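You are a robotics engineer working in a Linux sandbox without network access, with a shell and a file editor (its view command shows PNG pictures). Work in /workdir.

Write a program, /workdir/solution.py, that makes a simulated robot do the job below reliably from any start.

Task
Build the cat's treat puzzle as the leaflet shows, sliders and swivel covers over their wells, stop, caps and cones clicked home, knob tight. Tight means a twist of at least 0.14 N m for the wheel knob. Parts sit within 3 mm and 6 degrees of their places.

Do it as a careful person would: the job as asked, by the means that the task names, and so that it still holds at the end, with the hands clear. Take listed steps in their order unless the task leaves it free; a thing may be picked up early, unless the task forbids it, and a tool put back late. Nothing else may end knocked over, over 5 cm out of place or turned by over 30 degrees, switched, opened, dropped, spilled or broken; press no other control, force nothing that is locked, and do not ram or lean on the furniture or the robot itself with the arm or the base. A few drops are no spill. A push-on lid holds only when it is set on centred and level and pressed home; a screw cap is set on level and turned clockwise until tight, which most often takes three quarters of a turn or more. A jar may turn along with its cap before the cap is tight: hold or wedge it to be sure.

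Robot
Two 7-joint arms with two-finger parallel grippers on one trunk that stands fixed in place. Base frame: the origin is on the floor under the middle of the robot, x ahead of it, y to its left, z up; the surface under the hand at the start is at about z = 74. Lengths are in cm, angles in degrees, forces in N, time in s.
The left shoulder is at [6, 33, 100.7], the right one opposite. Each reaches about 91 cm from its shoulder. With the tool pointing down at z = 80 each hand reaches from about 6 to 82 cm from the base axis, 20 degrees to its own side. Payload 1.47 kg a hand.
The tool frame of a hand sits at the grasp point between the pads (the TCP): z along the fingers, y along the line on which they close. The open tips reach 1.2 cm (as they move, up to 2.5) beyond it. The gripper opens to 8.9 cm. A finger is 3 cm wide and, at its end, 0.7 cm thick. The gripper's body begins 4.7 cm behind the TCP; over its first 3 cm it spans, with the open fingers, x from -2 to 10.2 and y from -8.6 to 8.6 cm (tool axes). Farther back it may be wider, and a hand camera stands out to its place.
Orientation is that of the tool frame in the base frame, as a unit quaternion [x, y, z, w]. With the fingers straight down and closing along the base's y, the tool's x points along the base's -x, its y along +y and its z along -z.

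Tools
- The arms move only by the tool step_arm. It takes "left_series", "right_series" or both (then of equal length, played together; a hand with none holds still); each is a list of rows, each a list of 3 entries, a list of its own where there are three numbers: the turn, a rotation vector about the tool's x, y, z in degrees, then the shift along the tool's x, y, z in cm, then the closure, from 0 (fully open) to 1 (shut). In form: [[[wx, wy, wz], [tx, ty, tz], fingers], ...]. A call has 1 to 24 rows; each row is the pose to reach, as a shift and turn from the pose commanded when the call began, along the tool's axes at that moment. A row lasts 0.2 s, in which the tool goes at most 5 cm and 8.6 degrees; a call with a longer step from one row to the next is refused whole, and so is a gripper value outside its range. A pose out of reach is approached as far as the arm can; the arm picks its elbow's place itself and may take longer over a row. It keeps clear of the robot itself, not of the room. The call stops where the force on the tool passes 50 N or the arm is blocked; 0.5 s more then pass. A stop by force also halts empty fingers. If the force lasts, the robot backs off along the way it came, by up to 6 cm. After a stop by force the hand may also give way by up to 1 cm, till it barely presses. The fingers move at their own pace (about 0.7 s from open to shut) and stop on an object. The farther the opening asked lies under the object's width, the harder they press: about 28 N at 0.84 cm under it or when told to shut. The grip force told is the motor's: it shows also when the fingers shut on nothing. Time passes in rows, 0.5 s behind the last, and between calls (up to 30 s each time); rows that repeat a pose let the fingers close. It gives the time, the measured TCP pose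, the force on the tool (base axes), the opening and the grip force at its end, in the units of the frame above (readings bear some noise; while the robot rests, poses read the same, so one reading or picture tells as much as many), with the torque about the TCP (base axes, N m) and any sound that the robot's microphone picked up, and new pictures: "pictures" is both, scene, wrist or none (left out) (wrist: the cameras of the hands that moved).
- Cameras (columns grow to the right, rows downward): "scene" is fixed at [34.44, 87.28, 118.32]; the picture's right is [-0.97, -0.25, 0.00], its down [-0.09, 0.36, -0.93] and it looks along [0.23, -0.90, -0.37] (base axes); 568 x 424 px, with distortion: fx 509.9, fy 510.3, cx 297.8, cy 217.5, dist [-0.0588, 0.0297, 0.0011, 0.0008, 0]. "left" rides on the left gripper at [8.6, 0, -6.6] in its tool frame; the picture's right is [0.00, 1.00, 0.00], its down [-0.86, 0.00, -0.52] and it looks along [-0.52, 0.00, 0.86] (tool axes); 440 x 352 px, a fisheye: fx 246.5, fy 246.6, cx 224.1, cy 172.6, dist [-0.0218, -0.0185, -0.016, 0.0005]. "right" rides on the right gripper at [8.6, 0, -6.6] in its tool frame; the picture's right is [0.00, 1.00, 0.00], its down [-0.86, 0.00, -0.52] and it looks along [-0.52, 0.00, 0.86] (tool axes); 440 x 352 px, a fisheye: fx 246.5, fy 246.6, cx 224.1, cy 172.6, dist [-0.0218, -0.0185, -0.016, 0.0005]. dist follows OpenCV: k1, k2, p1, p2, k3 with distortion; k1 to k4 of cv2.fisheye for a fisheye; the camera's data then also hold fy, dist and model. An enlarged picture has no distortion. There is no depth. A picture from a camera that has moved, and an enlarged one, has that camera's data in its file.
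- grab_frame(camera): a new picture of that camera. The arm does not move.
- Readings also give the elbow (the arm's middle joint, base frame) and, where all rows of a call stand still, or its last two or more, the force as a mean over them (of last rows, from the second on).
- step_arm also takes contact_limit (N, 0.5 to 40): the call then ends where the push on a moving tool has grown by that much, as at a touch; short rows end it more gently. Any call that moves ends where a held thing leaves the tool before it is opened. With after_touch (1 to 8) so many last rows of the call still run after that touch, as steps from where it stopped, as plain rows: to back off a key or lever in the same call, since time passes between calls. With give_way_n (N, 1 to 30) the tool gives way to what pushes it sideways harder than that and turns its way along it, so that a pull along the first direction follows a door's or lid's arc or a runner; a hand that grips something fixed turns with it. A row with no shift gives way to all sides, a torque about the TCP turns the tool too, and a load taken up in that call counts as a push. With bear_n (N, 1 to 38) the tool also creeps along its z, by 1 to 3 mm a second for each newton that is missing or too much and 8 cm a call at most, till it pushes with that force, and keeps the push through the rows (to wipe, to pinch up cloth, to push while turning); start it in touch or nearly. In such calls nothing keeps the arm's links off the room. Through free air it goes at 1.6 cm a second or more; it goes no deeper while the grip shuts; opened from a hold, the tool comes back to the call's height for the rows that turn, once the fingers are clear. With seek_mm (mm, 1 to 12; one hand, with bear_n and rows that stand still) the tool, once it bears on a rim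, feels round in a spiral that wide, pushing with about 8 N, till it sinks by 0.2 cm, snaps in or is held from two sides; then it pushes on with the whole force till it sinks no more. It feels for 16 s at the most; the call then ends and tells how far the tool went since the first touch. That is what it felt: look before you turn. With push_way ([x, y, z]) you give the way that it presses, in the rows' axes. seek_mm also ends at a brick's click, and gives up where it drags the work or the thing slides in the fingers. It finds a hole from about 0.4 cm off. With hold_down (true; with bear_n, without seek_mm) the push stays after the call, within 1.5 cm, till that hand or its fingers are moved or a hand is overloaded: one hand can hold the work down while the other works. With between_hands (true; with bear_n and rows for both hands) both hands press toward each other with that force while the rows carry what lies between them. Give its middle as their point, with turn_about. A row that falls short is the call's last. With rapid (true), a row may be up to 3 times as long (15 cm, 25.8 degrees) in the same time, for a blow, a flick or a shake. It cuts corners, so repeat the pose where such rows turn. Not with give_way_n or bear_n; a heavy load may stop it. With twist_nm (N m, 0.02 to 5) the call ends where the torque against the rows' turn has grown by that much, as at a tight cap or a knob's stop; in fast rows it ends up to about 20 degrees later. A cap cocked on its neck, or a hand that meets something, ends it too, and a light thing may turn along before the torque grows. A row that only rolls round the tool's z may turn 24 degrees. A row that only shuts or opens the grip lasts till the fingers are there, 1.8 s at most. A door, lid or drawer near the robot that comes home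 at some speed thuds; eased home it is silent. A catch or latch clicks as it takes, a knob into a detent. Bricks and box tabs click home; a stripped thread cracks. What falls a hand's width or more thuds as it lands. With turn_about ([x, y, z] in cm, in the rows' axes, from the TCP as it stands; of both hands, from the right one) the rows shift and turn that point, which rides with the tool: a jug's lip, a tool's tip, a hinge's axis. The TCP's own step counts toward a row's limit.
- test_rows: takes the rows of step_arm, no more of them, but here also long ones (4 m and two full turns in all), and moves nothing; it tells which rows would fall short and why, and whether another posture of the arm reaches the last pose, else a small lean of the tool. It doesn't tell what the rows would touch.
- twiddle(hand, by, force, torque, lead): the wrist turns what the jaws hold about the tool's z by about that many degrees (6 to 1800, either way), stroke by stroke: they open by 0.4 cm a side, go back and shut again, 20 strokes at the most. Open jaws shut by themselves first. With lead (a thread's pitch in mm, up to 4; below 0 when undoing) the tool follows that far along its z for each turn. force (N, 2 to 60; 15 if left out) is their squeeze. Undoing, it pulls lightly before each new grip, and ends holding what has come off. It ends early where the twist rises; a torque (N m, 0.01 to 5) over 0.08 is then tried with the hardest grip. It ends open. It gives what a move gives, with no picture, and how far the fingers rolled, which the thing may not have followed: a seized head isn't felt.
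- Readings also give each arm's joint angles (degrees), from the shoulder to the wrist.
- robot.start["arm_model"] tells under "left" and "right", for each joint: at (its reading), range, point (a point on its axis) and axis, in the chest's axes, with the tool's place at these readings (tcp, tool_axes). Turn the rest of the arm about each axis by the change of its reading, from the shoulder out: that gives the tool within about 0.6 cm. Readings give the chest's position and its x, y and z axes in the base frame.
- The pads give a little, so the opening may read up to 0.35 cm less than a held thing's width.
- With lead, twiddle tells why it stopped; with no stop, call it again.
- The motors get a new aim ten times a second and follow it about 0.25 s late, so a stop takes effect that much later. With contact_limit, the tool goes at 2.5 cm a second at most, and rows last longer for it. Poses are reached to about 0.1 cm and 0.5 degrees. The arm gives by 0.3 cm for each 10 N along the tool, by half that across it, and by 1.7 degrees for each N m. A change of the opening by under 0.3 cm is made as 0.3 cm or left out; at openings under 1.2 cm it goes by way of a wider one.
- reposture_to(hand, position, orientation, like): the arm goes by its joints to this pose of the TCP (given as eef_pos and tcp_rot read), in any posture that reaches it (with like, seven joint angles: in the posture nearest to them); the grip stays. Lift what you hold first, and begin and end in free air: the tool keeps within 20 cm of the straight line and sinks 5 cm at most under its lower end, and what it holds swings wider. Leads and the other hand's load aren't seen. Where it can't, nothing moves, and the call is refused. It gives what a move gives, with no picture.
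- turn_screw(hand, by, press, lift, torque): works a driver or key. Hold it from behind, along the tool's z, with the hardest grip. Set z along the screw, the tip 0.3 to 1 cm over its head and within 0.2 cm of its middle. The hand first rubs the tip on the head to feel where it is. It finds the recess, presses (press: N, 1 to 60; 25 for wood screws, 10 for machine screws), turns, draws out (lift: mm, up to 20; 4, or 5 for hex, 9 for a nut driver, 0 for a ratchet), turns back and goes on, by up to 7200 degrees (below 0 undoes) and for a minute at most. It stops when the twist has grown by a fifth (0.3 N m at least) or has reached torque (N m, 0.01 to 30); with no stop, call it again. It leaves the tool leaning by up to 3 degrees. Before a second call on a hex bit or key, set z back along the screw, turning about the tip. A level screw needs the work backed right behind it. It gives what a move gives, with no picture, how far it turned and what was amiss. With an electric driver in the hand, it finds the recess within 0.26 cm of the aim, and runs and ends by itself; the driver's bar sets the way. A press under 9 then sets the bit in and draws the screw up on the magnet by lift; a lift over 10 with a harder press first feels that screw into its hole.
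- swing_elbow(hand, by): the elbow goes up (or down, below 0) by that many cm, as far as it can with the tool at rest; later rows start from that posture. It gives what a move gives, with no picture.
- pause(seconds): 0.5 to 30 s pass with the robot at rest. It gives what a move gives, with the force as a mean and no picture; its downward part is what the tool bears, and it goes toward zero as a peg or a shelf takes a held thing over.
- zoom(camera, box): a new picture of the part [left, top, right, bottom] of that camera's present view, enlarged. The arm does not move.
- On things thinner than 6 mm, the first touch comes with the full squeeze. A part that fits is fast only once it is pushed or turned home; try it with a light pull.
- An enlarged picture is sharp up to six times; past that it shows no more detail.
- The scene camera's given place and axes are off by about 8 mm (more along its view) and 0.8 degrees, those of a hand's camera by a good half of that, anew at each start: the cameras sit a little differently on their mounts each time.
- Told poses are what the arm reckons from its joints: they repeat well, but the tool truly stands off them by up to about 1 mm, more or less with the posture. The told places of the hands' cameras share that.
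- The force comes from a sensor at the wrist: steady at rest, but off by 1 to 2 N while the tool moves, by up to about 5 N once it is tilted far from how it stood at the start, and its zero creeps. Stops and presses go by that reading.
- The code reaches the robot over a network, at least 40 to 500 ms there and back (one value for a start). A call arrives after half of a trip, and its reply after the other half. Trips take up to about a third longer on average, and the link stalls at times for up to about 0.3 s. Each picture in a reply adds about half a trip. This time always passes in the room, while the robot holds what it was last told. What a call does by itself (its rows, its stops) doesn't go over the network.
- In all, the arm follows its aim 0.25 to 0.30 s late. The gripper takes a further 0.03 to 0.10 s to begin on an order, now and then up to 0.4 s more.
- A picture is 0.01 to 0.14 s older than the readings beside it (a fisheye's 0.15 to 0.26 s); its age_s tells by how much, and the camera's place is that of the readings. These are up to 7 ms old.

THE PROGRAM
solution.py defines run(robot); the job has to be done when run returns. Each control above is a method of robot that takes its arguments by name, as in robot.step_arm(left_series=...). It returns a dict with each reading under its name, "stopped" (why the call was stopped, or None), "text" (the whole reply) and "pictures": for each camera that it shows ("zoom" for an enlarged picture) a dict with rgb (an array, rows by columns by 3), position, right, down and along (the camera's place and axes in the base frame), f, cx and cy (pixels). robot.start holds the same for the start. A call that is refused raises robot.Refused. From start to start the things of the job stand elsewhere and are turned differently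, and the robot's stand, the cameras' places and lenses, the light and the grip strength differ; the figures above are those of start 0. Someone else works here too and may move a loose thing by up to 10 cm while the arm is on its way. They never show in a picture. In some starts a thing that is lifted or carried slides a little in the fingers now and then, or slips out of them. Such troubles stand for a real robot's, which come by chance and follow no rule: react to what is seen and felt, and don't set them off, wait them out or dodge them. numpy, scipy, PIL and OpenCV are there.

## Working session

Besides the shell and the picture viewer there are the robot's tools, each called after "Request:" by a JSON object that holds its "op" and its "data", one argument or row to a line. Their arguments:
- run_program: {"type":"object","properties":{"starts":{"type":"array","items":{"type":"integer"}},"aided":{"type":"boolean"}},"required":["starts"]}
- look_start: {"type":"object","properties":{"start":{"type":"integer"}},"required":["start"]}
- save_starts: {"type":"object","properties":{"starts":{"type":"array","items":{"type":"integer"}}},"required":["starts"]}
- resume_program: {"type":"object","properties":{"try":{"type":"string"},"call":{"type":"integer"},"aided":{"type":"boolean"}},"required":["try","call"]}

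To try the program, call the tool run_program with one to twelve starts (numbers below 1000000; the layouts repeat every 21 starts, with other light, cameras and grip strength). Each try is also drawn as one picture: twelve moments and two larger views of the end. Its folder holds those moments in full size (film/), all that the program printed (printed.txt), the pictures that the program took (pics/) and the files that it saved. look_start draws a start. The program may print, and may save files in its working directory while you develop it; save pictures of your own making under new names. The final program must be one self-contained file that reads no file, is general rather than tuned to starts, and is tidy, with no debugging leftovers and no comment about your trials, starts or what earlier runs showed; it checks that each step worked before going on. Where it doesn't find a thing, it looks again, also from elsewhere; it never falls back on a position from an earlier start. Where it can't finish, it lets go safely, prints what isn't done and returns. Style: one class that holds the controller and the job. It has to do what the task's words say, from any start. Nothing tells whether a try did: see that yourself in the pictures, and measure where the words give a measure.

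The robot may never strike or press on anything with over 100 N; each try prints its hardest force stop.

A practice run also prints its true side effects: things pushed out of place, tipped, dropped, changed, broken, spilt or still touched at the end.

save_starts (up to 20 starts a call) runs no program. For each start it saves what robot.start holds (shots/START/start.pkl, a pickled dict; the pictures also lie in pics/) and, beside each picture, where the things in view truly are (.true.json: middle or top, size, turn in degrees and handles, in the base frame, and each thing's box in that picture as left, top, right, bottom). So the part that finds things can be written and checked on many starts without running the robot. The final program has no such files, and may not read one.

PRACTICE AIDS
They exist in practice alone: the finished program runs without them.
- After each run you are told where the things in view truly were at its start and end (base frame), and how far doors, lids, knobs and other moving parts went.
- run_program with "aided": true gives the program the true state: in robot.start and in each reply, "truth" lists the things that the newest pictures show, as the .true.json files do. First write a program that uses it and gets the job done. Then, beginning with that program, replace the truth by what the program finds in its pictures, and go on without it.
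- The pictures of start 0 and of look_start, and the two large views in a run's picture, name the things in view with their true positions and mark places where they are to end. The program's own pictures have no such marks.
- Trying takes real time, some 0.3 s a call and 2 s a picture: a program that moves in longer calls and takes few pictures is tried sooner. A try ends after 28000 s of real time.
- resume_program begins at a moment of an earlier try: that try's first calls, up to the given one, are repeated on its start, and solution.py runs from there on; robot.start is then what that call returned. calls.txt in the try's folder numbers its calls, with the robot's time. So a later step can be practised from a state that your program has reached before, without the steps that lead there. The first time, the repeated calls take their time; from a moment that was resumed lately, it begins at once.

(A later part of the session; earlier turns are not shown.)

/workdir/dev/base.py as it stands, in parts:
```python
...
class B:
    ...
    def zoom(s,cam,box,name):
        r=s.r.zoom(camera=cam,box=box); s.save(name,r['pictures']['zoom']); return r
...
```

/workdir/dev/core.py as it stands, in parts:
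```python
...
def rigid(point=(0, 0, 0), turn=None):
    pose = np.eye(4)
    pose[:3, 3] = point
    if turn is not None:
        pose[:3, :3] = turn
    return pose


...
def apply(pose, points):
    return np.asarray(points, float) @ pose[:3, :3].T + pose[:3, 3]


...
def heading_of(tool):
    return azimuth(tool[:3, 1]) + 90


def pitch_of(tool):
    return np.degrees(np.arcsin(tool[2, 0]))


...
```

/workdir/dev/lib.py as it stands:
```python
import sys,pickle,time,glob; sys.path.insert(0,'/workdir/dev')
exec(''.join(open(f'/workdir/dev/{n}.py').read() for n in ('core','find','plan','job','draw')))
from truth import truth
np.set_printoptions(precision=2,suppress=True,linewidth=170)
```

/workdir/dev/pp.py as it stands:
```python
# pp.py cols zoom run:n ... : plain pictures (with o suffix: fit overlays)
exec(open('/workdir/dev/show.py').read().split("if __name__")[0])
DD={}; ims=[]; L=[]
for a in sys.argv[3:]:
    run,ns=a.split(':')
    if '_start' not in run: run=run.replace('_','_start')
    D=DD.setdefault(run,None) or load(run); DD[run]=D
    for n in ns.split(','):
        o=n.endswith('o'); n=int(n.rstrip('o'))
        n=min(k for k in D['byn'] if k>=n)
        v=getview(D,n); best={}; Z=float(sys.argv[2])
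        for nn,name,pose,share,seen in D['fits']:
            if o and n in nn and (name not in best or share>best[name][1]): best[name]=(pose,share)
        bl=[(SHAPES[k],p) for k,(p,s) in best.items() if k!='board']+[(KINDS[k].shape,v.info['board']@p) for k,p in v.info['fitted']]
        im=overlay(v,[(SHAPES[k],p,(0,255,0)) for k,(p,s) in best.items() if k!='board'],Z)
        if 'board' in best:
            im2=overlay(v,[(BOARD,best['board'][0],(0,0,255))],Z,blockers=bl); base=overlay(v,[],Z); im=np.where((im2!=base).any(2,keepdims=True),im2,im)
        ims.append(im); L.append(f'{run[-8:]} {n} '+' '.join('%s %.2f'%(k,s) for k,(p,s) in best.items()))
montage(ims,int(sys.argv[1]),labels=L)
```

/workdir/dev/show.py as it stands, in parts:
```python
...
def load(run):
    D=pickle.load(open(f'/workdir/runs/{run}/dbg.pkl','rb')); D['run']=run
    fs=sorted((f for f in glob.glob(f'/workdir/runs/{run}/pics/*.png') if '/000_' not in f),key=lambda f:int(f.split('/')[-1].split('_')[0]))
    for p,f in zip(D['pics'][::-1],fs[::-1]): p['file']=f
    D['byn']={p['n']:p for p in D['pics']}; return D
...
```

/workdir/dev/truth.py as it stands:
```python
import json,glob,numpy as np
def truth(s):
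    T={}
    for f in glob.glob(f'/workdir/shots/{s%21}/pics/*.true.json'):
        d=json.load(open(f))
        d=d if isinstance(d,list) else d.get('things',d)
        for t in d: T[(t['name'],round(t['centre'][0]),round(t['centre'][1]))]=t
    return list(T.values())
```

```bash
cd /workdir; for s in 0 6 10; do grep -B4 'fingers would' runs/012_start$s/log.txt | cut -c1-200; done; cat runs/012_start*/log.txt | grep -E 'LOWERED' | cut -c1-130 | awk '{print}' | grep -v 'True.*calls [12] ' 
```

```text
 #398 r step contact=6 [59.87 -32.01 77.04] F [0.6 0.4 -0.2] Tz -0.02 gap 3.57  
 picked right final pitch 0 cost 0.0 gap 2.16 [-0 27 1 113 -1 40 3]
 held #402 [0.00 0.07 0.04][0.5 -0.2 -0.3] sh 0.98/50 x1
 board #403 [-0.02 -0.01 0.01][0.0 -0.0 0.1] z 76.27 sh 0.69/774 x1
!! align #403 RuntimeError('the fingers would be in the way of the cone')
 #481 r step contact=6 [43.92 -3.97 76.96] F [-0.6 0.3 0.5] Tz 0.01 gap 3.56  
 picked right final pitch 0 cost 0.3 gap 2.19 [32 18 6 127 -3 35 -4]
 held #485 [0.02 0.04 0.05][-0.0 0.3 -0.2] sh 1.00/52 x1
 board #486 [0.00 0.01 -0.08][-0.0 -0.0 0.1] z 76.17 sh 0.69/705 x1
!! align #486 RuntimeError('the fingers would be in the way of the cone')
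 #393 r step contact=6 [76.64 -18.19 77.95] F [0.9 0.0 1.3] Tz 0.01 gap 5.54  
 picked right final pitch 20 cost 3.7 gap 4.18 [38 56 -37 79 45 38 -23]
 held #397 [-0.02 0.07 0.08][0.0 0.5 0.6] sh 1.00/84 x1
 board #398 [0.01 -0.05 -0.04][-0.0 0.0 0.0] z 76.18 sh 0.75/547 x1
!! align #398 RuntimeError('the fingers would be in the way of the hat')
--
 board #541 [-0.04 -0.01 -0.04][-0.0 -0.1 0.1] z 76.14 sh 0.60/742 x1
 #542 r step contact=8 [69.46 -1.26 80.88] F [0.9 0.7 1.3] Tz 0.00 gap 2.16  
 held #543 [-0.01 0.02 0.02][-0.1 0.3 -0.2] sh 1.00/51 x1
 board #544 [0.04 0.01 0.05][0.0 -0.0 0.0] z 76.19 sh 0.66/666 x1
!! align #544 RuntimeError('the fingers would be in the way of the cone')
--
 board #561 [0.06 0.06 0.03][-0.0 -0.0 0.1] z 76.22 sh 0.63/809 x1
 #562 r step contact=8 [69.58 -1.29 80.81] F [0.9 1.4 0.9] Tz -0.01 gap 2.16  
 held #563 [0.02 -0.00 0.01][-0.0 0.0 0.1] sh 1.00/51 x1
 board #564 [-0.07 -0.05 -0.07][0.0 0.0 -0.1] z 76.15 sh 0.75/734 x1
!! align #564 RuntimeError('the fingers would be in the way of the cone')
--
 #624 r step contact=6 [51.91 -15.94 76.96] F [1.0 0.7 1.3] Tz 0.00 gap 3.56  
 picked right final pitch 0 cost 1.8 gap 2.16 [4 21 16 124 -11 36 11]
 held #628 [-0.00 0.09 0.05][0.2 0.1 0.5] sh 1.00/51 x1
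 board #629 [0.06 -0.01 -0.10][-0.0 -0.0 0.4] z 76.13 sh 0.73/637 x1
!! align #629 RuntimeError('the fingers would be in the way of the cone')
 LOWERED yellow slider True beside 1.2 left -0.01 calls 3 gave(tool) [0.00 0.01] board [-0.00 -0.01] pitch 1 [29 43 13 84 -11 53 2
 LOWERED cover True beside 0.1 left 0.05 calls 3 gave(tool) [-0.01 -0.01] board [-0.01 -0.01] pitch 0 [-8 33 59 123 -40 46 -20]
 LOWERED cap True beside -0.8 left 0.02 calls 3 gave(tool) [-0.03 -0.02] board [0.03 0.01] pitch 19 [-51 23 84 148 -7 32 -89]
 LOWERED cap True beside 0.9 left 0.06 calls 3 gave(tool) [-0.08 0.05] board [-0.09 0.02] pitch -1 [58 7 -19 141 5 33 -3]
 LOWERED cap True beside -0.8 left 0.09 calls 4 gave(tool) [-0.03 0.02] board [-0.04 0.00] pitch -0 [52 12 -17 134 7 35 -9]
 LOWERED cone True beside 1.2 left 0.19 calls 4 gave(tool) [0.03 -0.02] board [-0.02 0.03] pitch 0 [17 24 21 119 -13 39 -37]
 LOWERED cone False beside -0.3 left 0.88 calls 6 gave(tool) [0.00 0.02] board [0.01 -0.02] pitch 1 [25 34 9 99 -7 47 15]
 LOWERED wheel True beside 1.1 left -0.04 calls 3 gave(tool) [-0.02 -0.01] board [-0.02 0.00] pitch 1 [40 38 -1 92 0 50 1]
 LOWERED knob True beside -0.3 left 0.93 calls 7 gave(tool) [-0.11 0.06] board [-0.06 -0.10] pitch -1 [40 36 -0 90 -0 55 2]
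 LOWERED red slider False beside 3.0 left 0.79 calls 4 gave(tool) [-0.15 0.10] board [-0.08 -0.16] pitch 10 [19 48 18 77 -10 47 -2
 LOWERED yellow slider True beside -1.2 left 0.01 calls 3 gave(tool) [-0.02 0.08] board [0.08 -0.02] pitch -3 [26 62 16 51 -13 71 
 LOWERED cover True beside -2.2 left 0.10 calls 6 gave(tool) [-0.07 0.11] board [0.06 -0.11] pitch 11 [2 58 26 64 -23 52 -3]
 LOWERED cover True beside -0.6 left 0.21 calls 6 gave(tool) [0.01 -0.02] board [0.01 0.02] pitch 36 [-17 71 54 68 -22 42 -58]
 LOWERED cap True beside 1.2 left 0.08 calls 6 gave(tool) [-0.07 -0.00] board [-0.02 -0.07] pitch 20 [17 56 -7 67 10 38 -7]
 LOWERED cap True beside -2.2 left 0.05 calls 5 gave(tool) [-0.06 -0.06] board [-0.07 -0.04] pitch 20 [20 59 -6 62 8 40 -2]
 LOWERED cap True beside -0.5 left 0.01 calls 5 gave(tool) [0.03 0.02] board [0.02 0.03] pitch 29 [39 61 -27 67 18 29 17]
 LOWERED cone False beside 0.3 left 0.68 calls 8 gave(tool) [0.02 0.06] board [0.06 -0.01] pitch 10 [13 52 18 73 -18 48 4]
 LOWERED cone True beside 0.1 left 0.13 calls 3 gave(tool) [0.01 -0.01] board [0.01 0.01] pitch 9 [10 63 31 57 -24 59 -39]
 LOWERED cone False beside -0.7 left 0.81 calls 7 gave(tool) [-0.00 0.09] board [0.02 -0.09] pitch -1 [24 58 -2 56 2 66 98]
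 LOWERED cone False beside 0.1 left 0.79 calls 7 gave(tool) [-0.02 0.07] board [0.05 0.05] pitch -0 [9 55 20 65 -18 64 -32]
 LOWERED knob True beside -0.1 left 0.64 calls 8 gave(tool) [-0.05 0.06] board [0.07 -0.03] pitch 21 [20 54 4 66 -10 40 13]
 LOWERED green slider True beside 1.1 left -0.00 calls 3 gave(tool) [0.07 0.02] board [0.07 -0.02] pitch 21 [40 50 -6 77 -10 35 39
 LOWERED stop False beside 1.9 left 1.16 calls 4 gave(tool) [0.04 0.07] board [0.04 -0.07] pitch -6 [14 55 14 60 -10 71 31]
 LOWERED cover True beside 2.0 left -0.07 calls 4 gave(tool) [0.04 0.02] board [0.04 -0.02] pitch 1 [34 32 -6 102 5 45 21]
 LOWERED cap True beside -0.7 left 0.02 calls 6 gave(tool) [-0.12 0.09] board [-0.15 -0.01] pitch -1 [28 17 0 126 0 38 -6]
 LOWERED cap True beside -0.7 left 0.00 calls 5 gave(tool) [-0.04 0.04] board [-0.05 -0.02] pitch -1 [26 23 0 116 -0 41 7]
 LOWERED cap True beside -0.3 left 0.04 calls 7 gave(tool) [-0.10 -0.07] board [-0.12 -0.02] pitch 10 [18 45 28 88 -28 44 15]
 LOWERED cone True beside -0.0 left 0.11 calls 6 gave(tool) [-0.09 -0.01] board [-0.09 -0.02] pitch -0 [10 51 28 75 -25 59 32]
 LOWERED wheel True beside 1.1 left -0.04 calls 3 gave(tool) [-0.02 0.00] board [-0.02 -0.01] pitch 10 [28 54 7 66 -9 50 11]
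 LOWERED knob True beside -0.1 left 0.56 calls 7 gave(tool) [-0.11 0.06] board [-0.05 -0.11] pitch 10 [31 53 2 64 -3 54 2]
 LOWERED red slider False beside 2.3 left 0.92 calls 5 gave(tool) [-0.01 -0.03] board [-0.03 0.01] pitch -0 [25 45 15 80 -13 57 -3
 LOWERED green slider False beside 2.6 left 0.89 calls 4 gave(tool) [0.07 0.04] board [0.08 0.00] pitch -0 [21 46 21 78 -18 59 -15
 LOWERED cap True beside -1.1 left 0.08 calls 6 gave(tool) [-0.09 0.01] board [-0.01 -0.09] pitch 10 [19 50 -9 74 10 47 -7]
 LOWERED cap True beside 0.0 left 0.08 calls 3 gave(tool) [-0.03 0.04] board [0.03 -0.04] pitch 10 [25 57 -8 61 7 52 4]
 LOWERED cone False beside 0.2 left 0.83 calls 7 gave(tool) [-0.03 0.07] board [0.07 0.01] pitch -1 [24 58 15 58 -14 66 9]
 LOWERED cone True beside -0.5 left 0.12 calls 3 gave(tool) [0.03 0.01] board [0.00 0.03] pitch -2 [25 60 15 55 -14 69 8]
 LOWERED cone True beside 0.8 left 0.11 calls 3 gave(tool) [0.09 0.11] board [0.12 -0.08] pitch -1 [14 55 26 67 -24 64 -33]
 LOWERED cone False beside -0.3 left 0.86 calls 6 gave(tool) [-0.02 -0.03] board [0.00 -0.04] pitch -1 [9 44 18 84 -16 56 -28]
 LOWERED knob True beside -0.2 left 0.61 calls 9 gave(tool) [-0.05 0.07] board [0.09 -0.01] pitch 10 [18 51 9 68 -8 51 -2]
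```

```bash
cd /workdir; ls runs/012_start6/film; cat runs/012_start6/printed.txt; python3 dev/pp.py 3 1 012_6:584,600,606,614; sed -n 1,3p dev/t8.py; cat dev/t8.py
```

```text
00_0s.png
01_36s.png
02_100s.png
03_141s.png
04_225s.png
05_311s.png
06_488s.png
07_670s.png
08_832s.png
09_982s.png
10_1211s.png
11_1398s.png
The puzzle is built.
exec(open('/workdir/dev/show.py').read().split("if __name__")[0])
from types import SimpleNamespace
ims=[]
exec(open('/workdir/dev/show.py').read().split("if __name__")[0])
from types import SimpleNamespace
ims=[]
for s in (0,2,3,6,7,10):
    D=load(f'011_start{s}')
    h=D['strangers']; p=[p for p in D['pics'] if len(p['loose'])>15][0]
    h=paint(h.copy(),BOARD,p['board'])
    for k,pose in p['loose']: paint(h,KINDS[k].shape,pose)
    im=cv2.applyColorMap(np.uint8(np.sqrt((h-74).clip(0,30)/30)*255),cv2.COLORMAP_TURBO)
    im[D['bare'].repeat(2,0).repeat(2,1)==0]//=2
    if s==2: cv2.circle(im,(int((33.4+72)/.2),int((90.8-16)/.2)),10,(255,255,255),1)
    ims.append(cv2.resize(im[::-1,::-1],None,fx=.7,fy=.7))
montage(ims,3)
```

View /workdir/runs/012_start6/film.png

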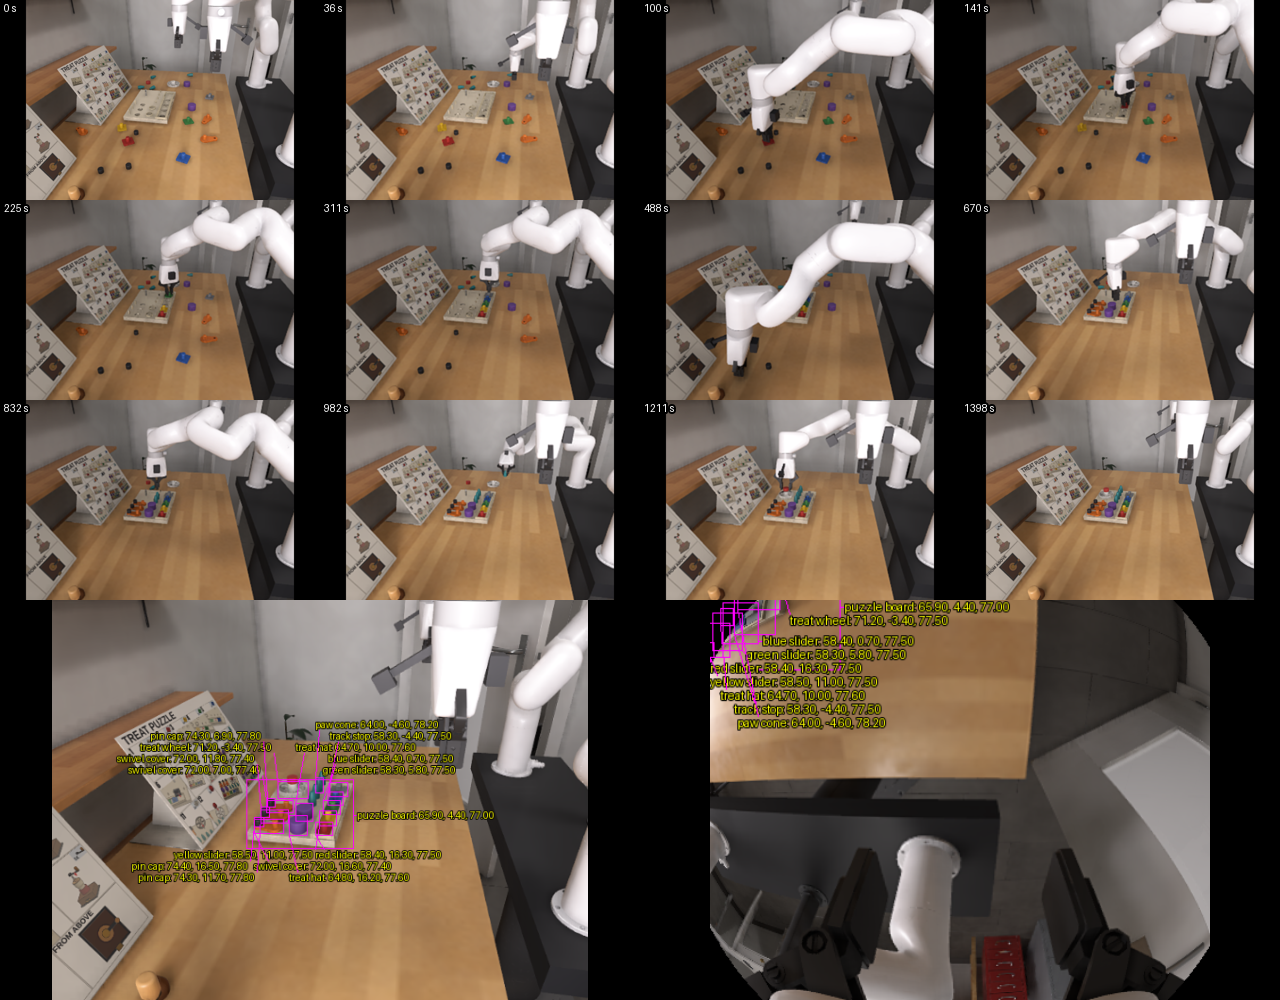

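```bash
cd /workdir; cat > solution.py <<'EOF'
import pickle
def run(robot):
    s=robot.start
    for k in s:
        if k.startswith('right'): print(k,s[k])
    print(s['text'][-600:])
    robot.grab_frame(camera='scene')
    robot.grab_frame(camera='right')
    robot.grab_frame(camera='left')
    r=robot.zoom(camera='scene',box=[200,60,480,300])
    r=robot.swing_elbow(hand='right',by=10)
    print(r['text'])
    r=robot.zoom(camera='scene',box=[200,60,480,300])
    r=robot.swing_elbow(hand='right',by=20)
    print(r['text'])
    r=robot.zoom(camera='scene',box=[200,60,480,300])
EOF
```

```text
(no output)
```

Request:
{"op": "resume_program", "data": {
  "try": "012_start6",
  "call": 590
}}

```text
start 6: the program ran to its end; ended at 954 s after 8 calls; force stops 0; side effects: puzzle cone4 is still touched; picture: runs/013_start6/film.png
truly, at the start (base frame, cm): puzzle board middle [66.0, 4.5, 77.0], turned -90.0 degrees; red slider middle [69.2, 34.2, 75.3], turned 124.0 degrees; yellow slider middle [75.0, 25.6, 75.3], turned 24.0 degrees; green slider middle [46.2, 16.1, 75.3], turned -66.0 degrees; blue slider middle [46.2, 39.8, 75.3], turned -105.0 degrees; swivel cover middle [36.9, 27.5, 75.2], turned 103.0 degrees; swivel cover middle [92.0, 30.8, 75.2], turned -119.0 degrees; swivel cover middle [37.9, 13.6, 75.2], turned -24.0 degrees; treat hat middle [45.4, 4.2, 75.4], turned -4.0 degrees; treat hat middle [50.2, -24.5, 75.4], turned 147.0 degrees; treat wheel middle [58.9, -24.9, 75.3], turned 179.0 degrees; track stop middle [36.0, -9.7, 75.3], turned 77.0 degrees; pin cap middle [64.5, 47.1, 74.8], turned -126.0 degrees; pin cap middle [67.5, 28.5, 74.8], turned 75.0 degrees; pin cap middle [73.2, 50.6, 74.8], turned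 24.0 degrees; paw cone middle [70.9, -15.6, 75.1], turned 62.0 degrees
truly, at the end (base frame, cm): puzzle board middle [66.0, 4.5, 77.0], turned -90.0 degrees; red slider middle [58.5, 16.3, 77.5], turned 90.0 degrees; yellow slider middle [58.5, 11.0, 77.5], turned -90.0 degrees; green slider middle [58.5, 5.8, 77.5], turned -91.0 degrees; blue slider middle [58.5, 0.7, 77.5], turned 90.0 degrees; swivel cover middle [72.1, 7.1, 77.4], turned -90.0 degrees; swivel cover middle [72.1, 16.8, 77.4], turned -90.0 degrees; swivel cover middle [72.1, 11.9, 77.4], turned -90.0 degrees; treat hat middle [64.8, 10.1, 77.6], turned -2.0 degrees; treat hat middle [64.8, 16.3, 77.6], turned -168.0 degrees; treat wheel middle [58.9, -24.9, 75.3], turned 179.0 degrees; track stop middle [58.5, -4.4, 77.5], turned 91.0 degrees; pin cap middle [74.4, 7.1, 77.8], turned -158.0 degrees; pin cap middle [74.4, 16.7, 77.8], turned 60.0 degrees; pin cap middle [74.4, 11.9, 77.8], turned 0.0 degrees; paw cone middle [64.2, -4.5, 78.2], turned 56.0 degrees
right_eef_pos [62.3, -37.26, 80.6]
right_tcp_rot [0.825, 0.42, 0.339, -0.168]
right_contact_force [-0.5, -0.3, 0.2]
right_torque [-0.02, -0.03, 0.01]
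right_finger_gap 2.19
right_finger_force 27.8
right_joint angles [-78.8, 61.1, 66.0, 121.3, -25.8, 20.5, -63.0]
right_elbow [15.91, -58.21, 113.0]
right joints allow a turn about the tool's z of [300.0, -140.0]
80.6]
right_tcp_rot: [0.825, 0.42, 0.339, -0.168]
right_contact_force: [-0.5, -0.3, 0.2]
right_torque: [-0.02, -0.03, 0.01]
right_finger_gap: 2.19
right_finger_force: 27.8
right_joint angles: [-78.8, 61.1, 66.0, 121.3, -25.8, 20.5, -63.0]
right_elbow: [15.91, -58.21, 113.0]
right joints allow a turn about the tool's z of: [300.0, -140.0]
the right forearm leant on something, up to 17 N
chest position: [-0.01, 0.03, 100.7]
chest axes: [[1.0, 0.0, 0.0], [0.0, 1.0, 0.0], [0.0, 0.0, 1.0]]
stops so far: 1
stopped in row 3 (right hand): the arm was blocked; the commanded pose is now the measured one
time_s: 952.0
left_eef_pos: [35.99, 39.94, 108.02]
left_tcp_rot: [1.0, 0.002, 0.0, 0.001]
left_contact_force: [-1.3, -0.8, 0.6]
left_torque: [0.11, -0.19, 0.0]
left_finger_gap: 6.99
left_finger_force: 0.0
left_joint angles: [-12.3, -33.1, -0.6, 128.3, -0.2, 84.8, -12.6]
left_elbow: [-5.41, 30.59, 128.11]
right_eef_pos: [62.33, -37.28, 80.59]
right_tcp_rot: [0.826, 0.42, 0.336, -0.169]
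right_contact_force: [-0.6, -0.2, 0.6]
right_torque: [-0.07, 0.0, -0.01]
right_finger_gap: 2.19
right_finger_force: 27.7
right_joint angles: [-52.7, 34.3, 41.5, 118.8, 47.4, 27.7, -114.6]
right_elbow: [20.7, -46.62, 122.69]
chest position: [-0.01, 0.04, 100.7]
chest axes: [[1.0, 0.0, 0.0], [0.0, 1.0, 0.0], [0.0, 0.0, 1.0]]
stops so far: 1
time_s: 953.8
left_eef_pos: [35.99, 39.95, 108.02]
left_tcp_rot: [1.0, 0.002, 0.0, 0.001]
left_contact_force: [-1.3, -0.8, 0.7]
left_torque: [0.11, -0.18, 0.0]
left_finger_gap: 6.99
left_finger_force: 0.1
left_joint angles: [-12.3, -33.1, -0.6, 128.3, -0.2, 84.8, -12.6]
left_elbow: [-5.3, 30.62, 128.09]
right_eef_pos: [62.33, -37.25, 80.61]
right_tcp_rot: [0.826, 0.42, 0.337, -0.169]
right_contact_force: [-0.3, -0.3, 0.5]
right_torque: [-0.03, 0.01, 0.04]
right_finger_gap: 2.19
right_finger_force: 27.6
right_joint angles: [-27.8, 27.9, 13.8, 116.7, 65.3, 38.7, -124.3]
right_elbow: [22.7, -40.41, 124.21]
right hand out of reach, approached as far as the arm can: row 1
chest position: [-0.01, 0.04, 100.7]
chest axes: [[1.0, 0.0, 0.0], [0.0, 1.0, 0.0], [0.0, 0.0, 1.0]]
stops so far: 1
```

```bash
cd /workdir; ls runs/013_start6/pics; python3 - <<'EOF'
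import cv2,glob,numpy as np
fs=sorted(glob.glob('runs/013_start6/pics/*.png'))
fs=[f for f in fs if '000_' not in f]
print(fs)
ims=[cv2.resize(cv2.imread(f),(520,420)) for f in fs][:6]
while len(ims)<6: ims.append(ims[0]*0)
cv2.imwrite('v/a.png',np.vstack([np.hstack(ims[:3]),np.hstack(ims[3:])]))
EOF
```

```text
646_scene.json
646_scene.png
647_right.json
647_right.png
648_left.json
648_left.png
649_zoom.json
649_zoom.png
651_zoom.json
651_zoom.png
653_zoom.json
653_zoom.png
['runs/013_start6/pics/646_scene.png', 'runs/013_start6/pics/647_right.png', 'runs/013_start6/pics/648_left.png', 'runs/013_start6/pics/649_zoom.png', 'runs/013_start6/pics/651_zoom.png', 'runs/013_start6/pics/653_zoom.png']
```

View /workdir/v/a.png

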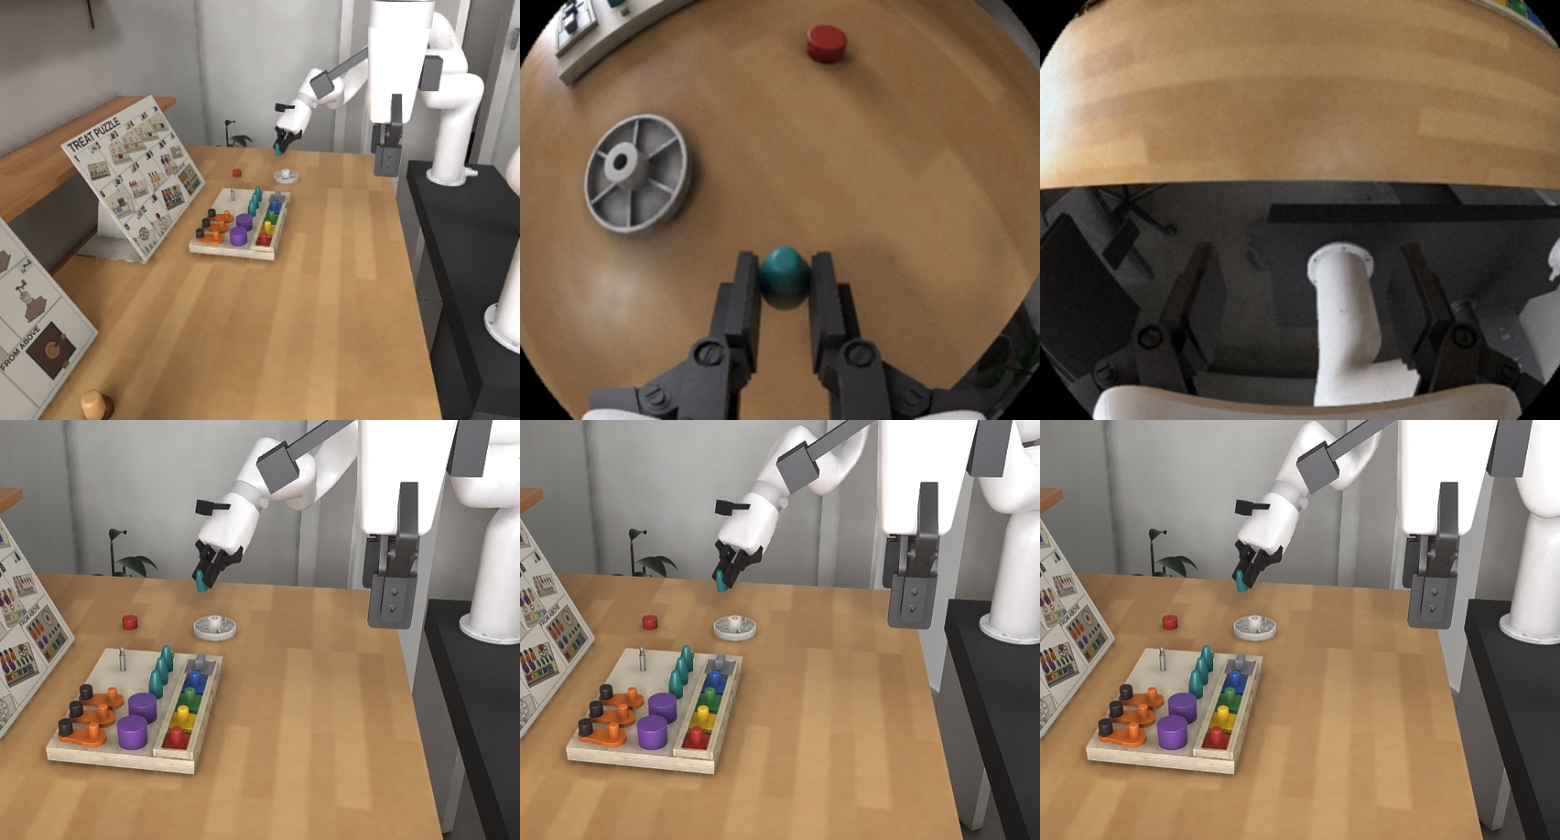

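```bash
cd /workdir; ls shots | head -30; cat > dev/fk.py <<'EOF'
import pickle,glob
AM=pickle.load(open(sorted(glob.glob('/workdir/shots/*/start.pkl'))[0],'rb'))['arm_model']
def fk(hand,q,chest=np.array([0,0,100.7])):
    m=AM[hand]; T=np.eye(4); pts=[]; axes=[]
    for j in range(7):
        p=np.array(m['point'][j]); a=np.array(m['axis'][j])
        pts.append(apply(T,p)+chest); axes.append(T[:3,:3]@a)
        T=T@rigid(p,Rotation.from_rotvec(a*np.radians(q[j]-m['at'][j])).as_matrix())@rigid(-p)
    return np.array(pts),np.array(axes),rigid(chest)@T@rigid(m['tcp'],np.array(m['tool_axes']).T)
EOF
cat > /tmp/t.py <<'EOF'
exec(open('/workdir/dev/lib.py').read()); exec(open('/workdir/dev/fk.py').read())
print(AM['right'])
for q in ([-78.8, 61.1, 66.0, 121.3, -25.8, 20.5, -63.0],[-88,76,72,116,-17,58,-100],[-27.8, 27.9, 13.8, 116.7, 65.3, 38.7, -124.3]):
    p,a,T=fk('right',q); print(p); print(T[:3], heading_of(T), pitch_of(T))
EOF
python3 /tmp/t.py; grep -h -E 'parked' runs/012*/log.txt | awk '{print $2,$3,$4,$5,$6,$7,$8,$9}' | tr -d '[]' | awk '($4>50||$4<-50)' | sort | head -60
```

```text
0
1
10
11
12
13
14
15
16
17
18
19
2
20
3
4
5
6
7
8
9
{'at': [-56.07, 39.4, 88.44, 99.97, -39.93, 81.35, -140.87], 'range': [[-175.0, 175.0], [-116.0, 118.0], [-175.0, 175.0], [-3.0, 181.0], [-175.0, 175.0], [-95.0, 178.0], [-175.0, 175.0]], 'point': [[6.0, -33.0, 0.0], [6.0, -33.0, 0.0], [16.38, -48.43, 22.64], [20.8, -45.59, 22.55], [50.9, -27.53, 23.26], [50.9, -27.53, 23.26], [56.8, -22.74, 13.56]], 'axis': [[0.0, 0.0, 1.0], [0.8298, 0.5581, 0.0], [0.3542, -0.5266, 0.7728], [-0.4086, 0.6561, 0.6345], [0.7671, 0.6235, -0.1508], [-0.6308, 0.776, -0.0001], [-0.0002, -0.0003, -1.0]], 'slides': [False, False, False, False, False, False, False], 'tcp': [56.8, -22.75, -1.42], 'tool_axes':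 [[-1.0, 0.0004, 0.0002], [0.0004, 1.0, -0.0003], [-0.0002, -0.0003, -1.0]]}
[[  6.   -33.   100.7 ]
 [  6.   -33.   100.7 ]
 [ 10.98 -58.16 114.86]
 [ 15.89 -58.24 112.99]
 [ 45.09 -49.16  95.74]
 [ 45.09 -49.16  95.74]
 [ 56.06 -45.74  91.28]]
[[  0.42   0.81   0.42  62.32]
 [  0.58  -0.59   0.56 -37.33]
 [  0.7    0.01  -0.71  80.58]] 53.68731694601501 44.445962120488375
[[  6.   -33.   100.7 ]
 [  6.   -33.   100.7 ]
 [  6.99 -61.41 107.79]
 [ 12.   -61.63 106.21]
 [ 44.3  -55.25  94.02]
 [ 44.3  -55.25  94.02]
 [ 51.89 -47.48  88.19]]
[[ -0.02   1.     0.01  52.  ]
 [  0.5    0.     0.87 -34.49]
 [  0.87   0.02  -0.5   80.74]] 90.09134731584201 60.133170173705466
[[  6.   -33.   100.7 ]
 [  6.   -33.   100.7 ]
 [ 18.13 -39.39 126.59]
 [ 22.7  -40.39 124.21]
 [ 48.86 -44.99 101.24]
 [ 48.86 -44.99 101.24]
 [ 56.14 -45.74  91.33]]
[[  0.42   0.81   0.41  62.34]
 [  0.58  -0.59   0.56 -37.32]
 [  0.7    0.    -0.72  80.6 ]] 53.78576793456555 44.251884973479044
left -103 27 106 147 -25 51 -113
left -64 24 97 147 -8 38 -87
left 102 -33 -73 117 -32 76 -139
left 132 36 -98 143 46 54 21
left 74 -34 -55 126 -28 77 -149
left 97 -24 -72 118 -25 71 -145
right -13 58 61 67 -25 72 -71
right -146 -55 143 71 47 97 22
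right -15 55 58 68 -21 70 -73
right -16 26 68 121 -30 53 -26
right -56 39 88 100 -40 81 -141
right -85 -58 120 104 -1 54 106
right -88 76 72 116 -17 58 -100
right 83 -23 -52 125 -19 70 -140
right 83 -23 -52 125 -19 70 -140
right 97 70 -73 108 32 51 78
```

```bash
cd /workdir; ls shots/6 shots/6/pics; python3 - <<'EOF'
import cv2,glob,numpy as np
ims=[]
for s in (0,3,6,10,13,17):
    f=glob.glob(f'shots/{s}/pics/*scene.png')[0]
    ims.append(cv2.resize(cv2.imread(f),(520,390)))
cv2.imwrite('v/a.png',np.vstack([np.hstack(ims[:3]),np.hstack(ims[3:])]))
EOF
```

```text
shots/6:
pics
start.pkl

shots/6/pics:
000_left.json
000_left.png
000_left.true.json
000_right.json
000_right.png
000_right.true.json
000_scene.json
000_scene.png
000_scene.true.json
```

View /workdir/v/a.png

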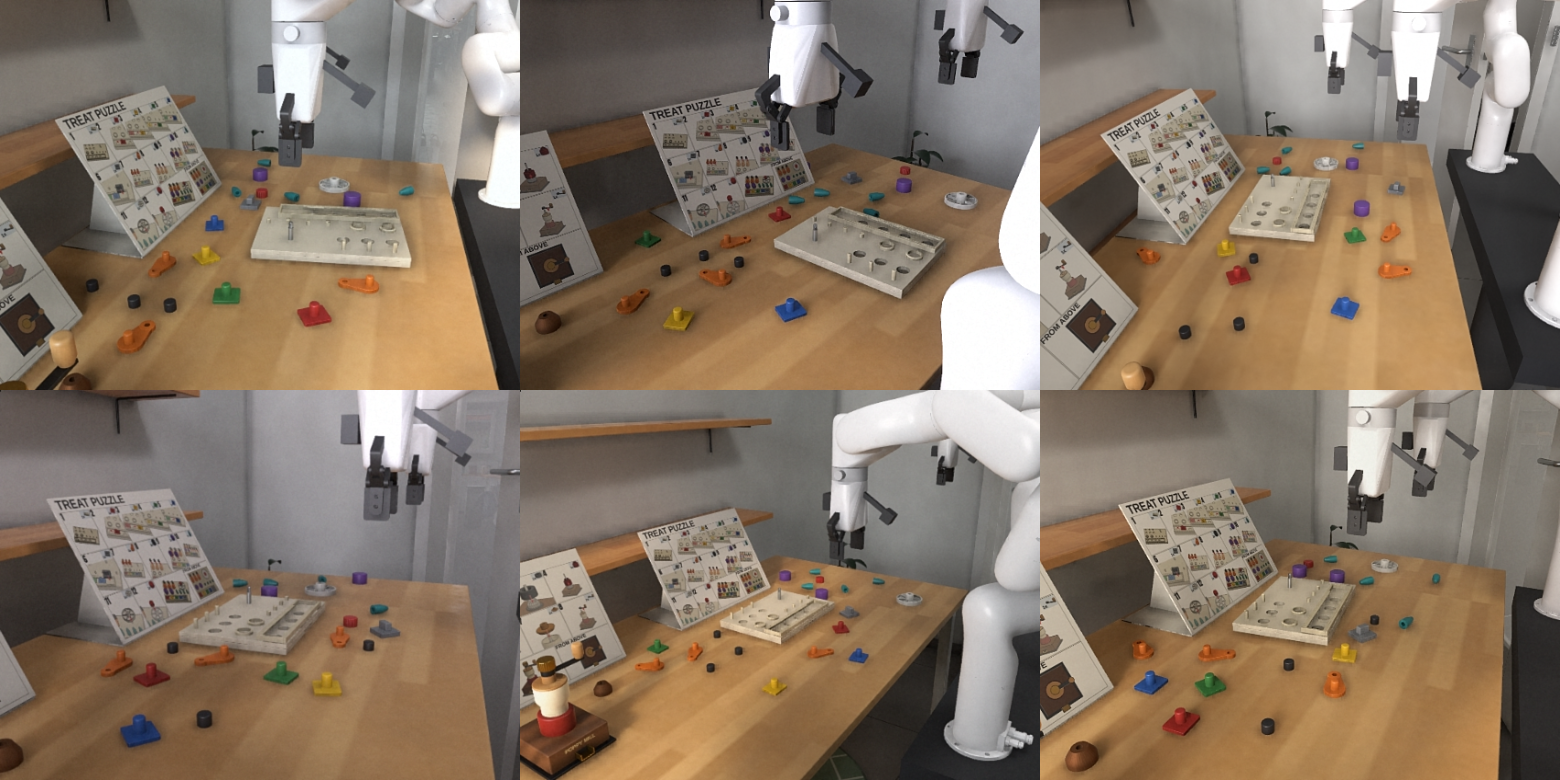

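```bash
cd /workdir; cat > /tmp/t.py <<'EOF'
exec(open('/workdir/dev/lib.py').read()); exec(open('/workdir/dev/fk.py').read())
import json
rays=[]
for s,(u,v) in {6:(1443-1040,50),10:(519,472-390),17:(1559-1040,462-390)}.items():
    c=json.load(open(f'shots/{s}/pics/000_scene.json')); 
    u*=568/520; v*=424/390
    d=np.array(c['along'])+np.array(c['right'])*(u-c['cx'])/c['f']+np.array(c['down'])*(v-c['cy'])/c['f']
    p=np.array(c['position']); print(s,p,[ (p+d*(y-p[1])/d[1]).round(0) for y in (-60,-70,-90,-120)])
p,a,T=fk('right',[-78.8, 61.1, 66.0, 121.3, -25.8, 20.5, -63.0]); print(p[4]-34.25*a[4], p[4]-17*a[4],a[3])
p,a,T=fk('right',[-88,76,72,116,-17,58,-100]); print(p[4]-34.25*a[4], p[4]-17*a[4],a[3])
EOF
python3 /tmp/t.py; python3 - <<'EOF'
import cv2,glob,numpy as np
ims=[]
for s in (0,6,10,17):
    f=glob.glob(f'/workdir/shots/{s}/pics/*right.png')[0]
    ims.append(cv2.imread(f))
for r in ('012_start0','012_start6','012_start10','012_start2'):
    fs=sorted(glob.glob(f'/workdir/runs/{r}/pics/*right.png')); ims.append(cv2.imread(fs[1]))
cv2.imwrite('/workdir/v/a.png',np.vstack([np.hstack(ims[:4]),np.hstack(ims[4:])]))
EOF
```

```text
6 [ 41.27  93.37 127.12] [array([ 21., -60., 106.]), array([ 20., -70., 105.]), array([ 17., -90., 102.]), array([  13., -120.,   98.])]
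10 [ 36.28  97.4  106.98] [array([ 18., -60., 104.]), array([ 17., -70., 104.]), array([ 15., -90., 104.]), array([  11., -120.,  104.])]
17 [ 24.81  80.3  117.42] [array([ 11., -60., 106.]), array([ 10., -70., 105.]), array([  8., -90., 103.]), array([   5., -120.,  101.])]
[ 20.77 -63.99 114.76] [ 33.02 -56.52 105.18] [0.31 0.51 0.8 ]
[ 15.47 -68.52 106.88] [ 29.99 -61.84 100.41] [0.3  0.24 0.92]
```

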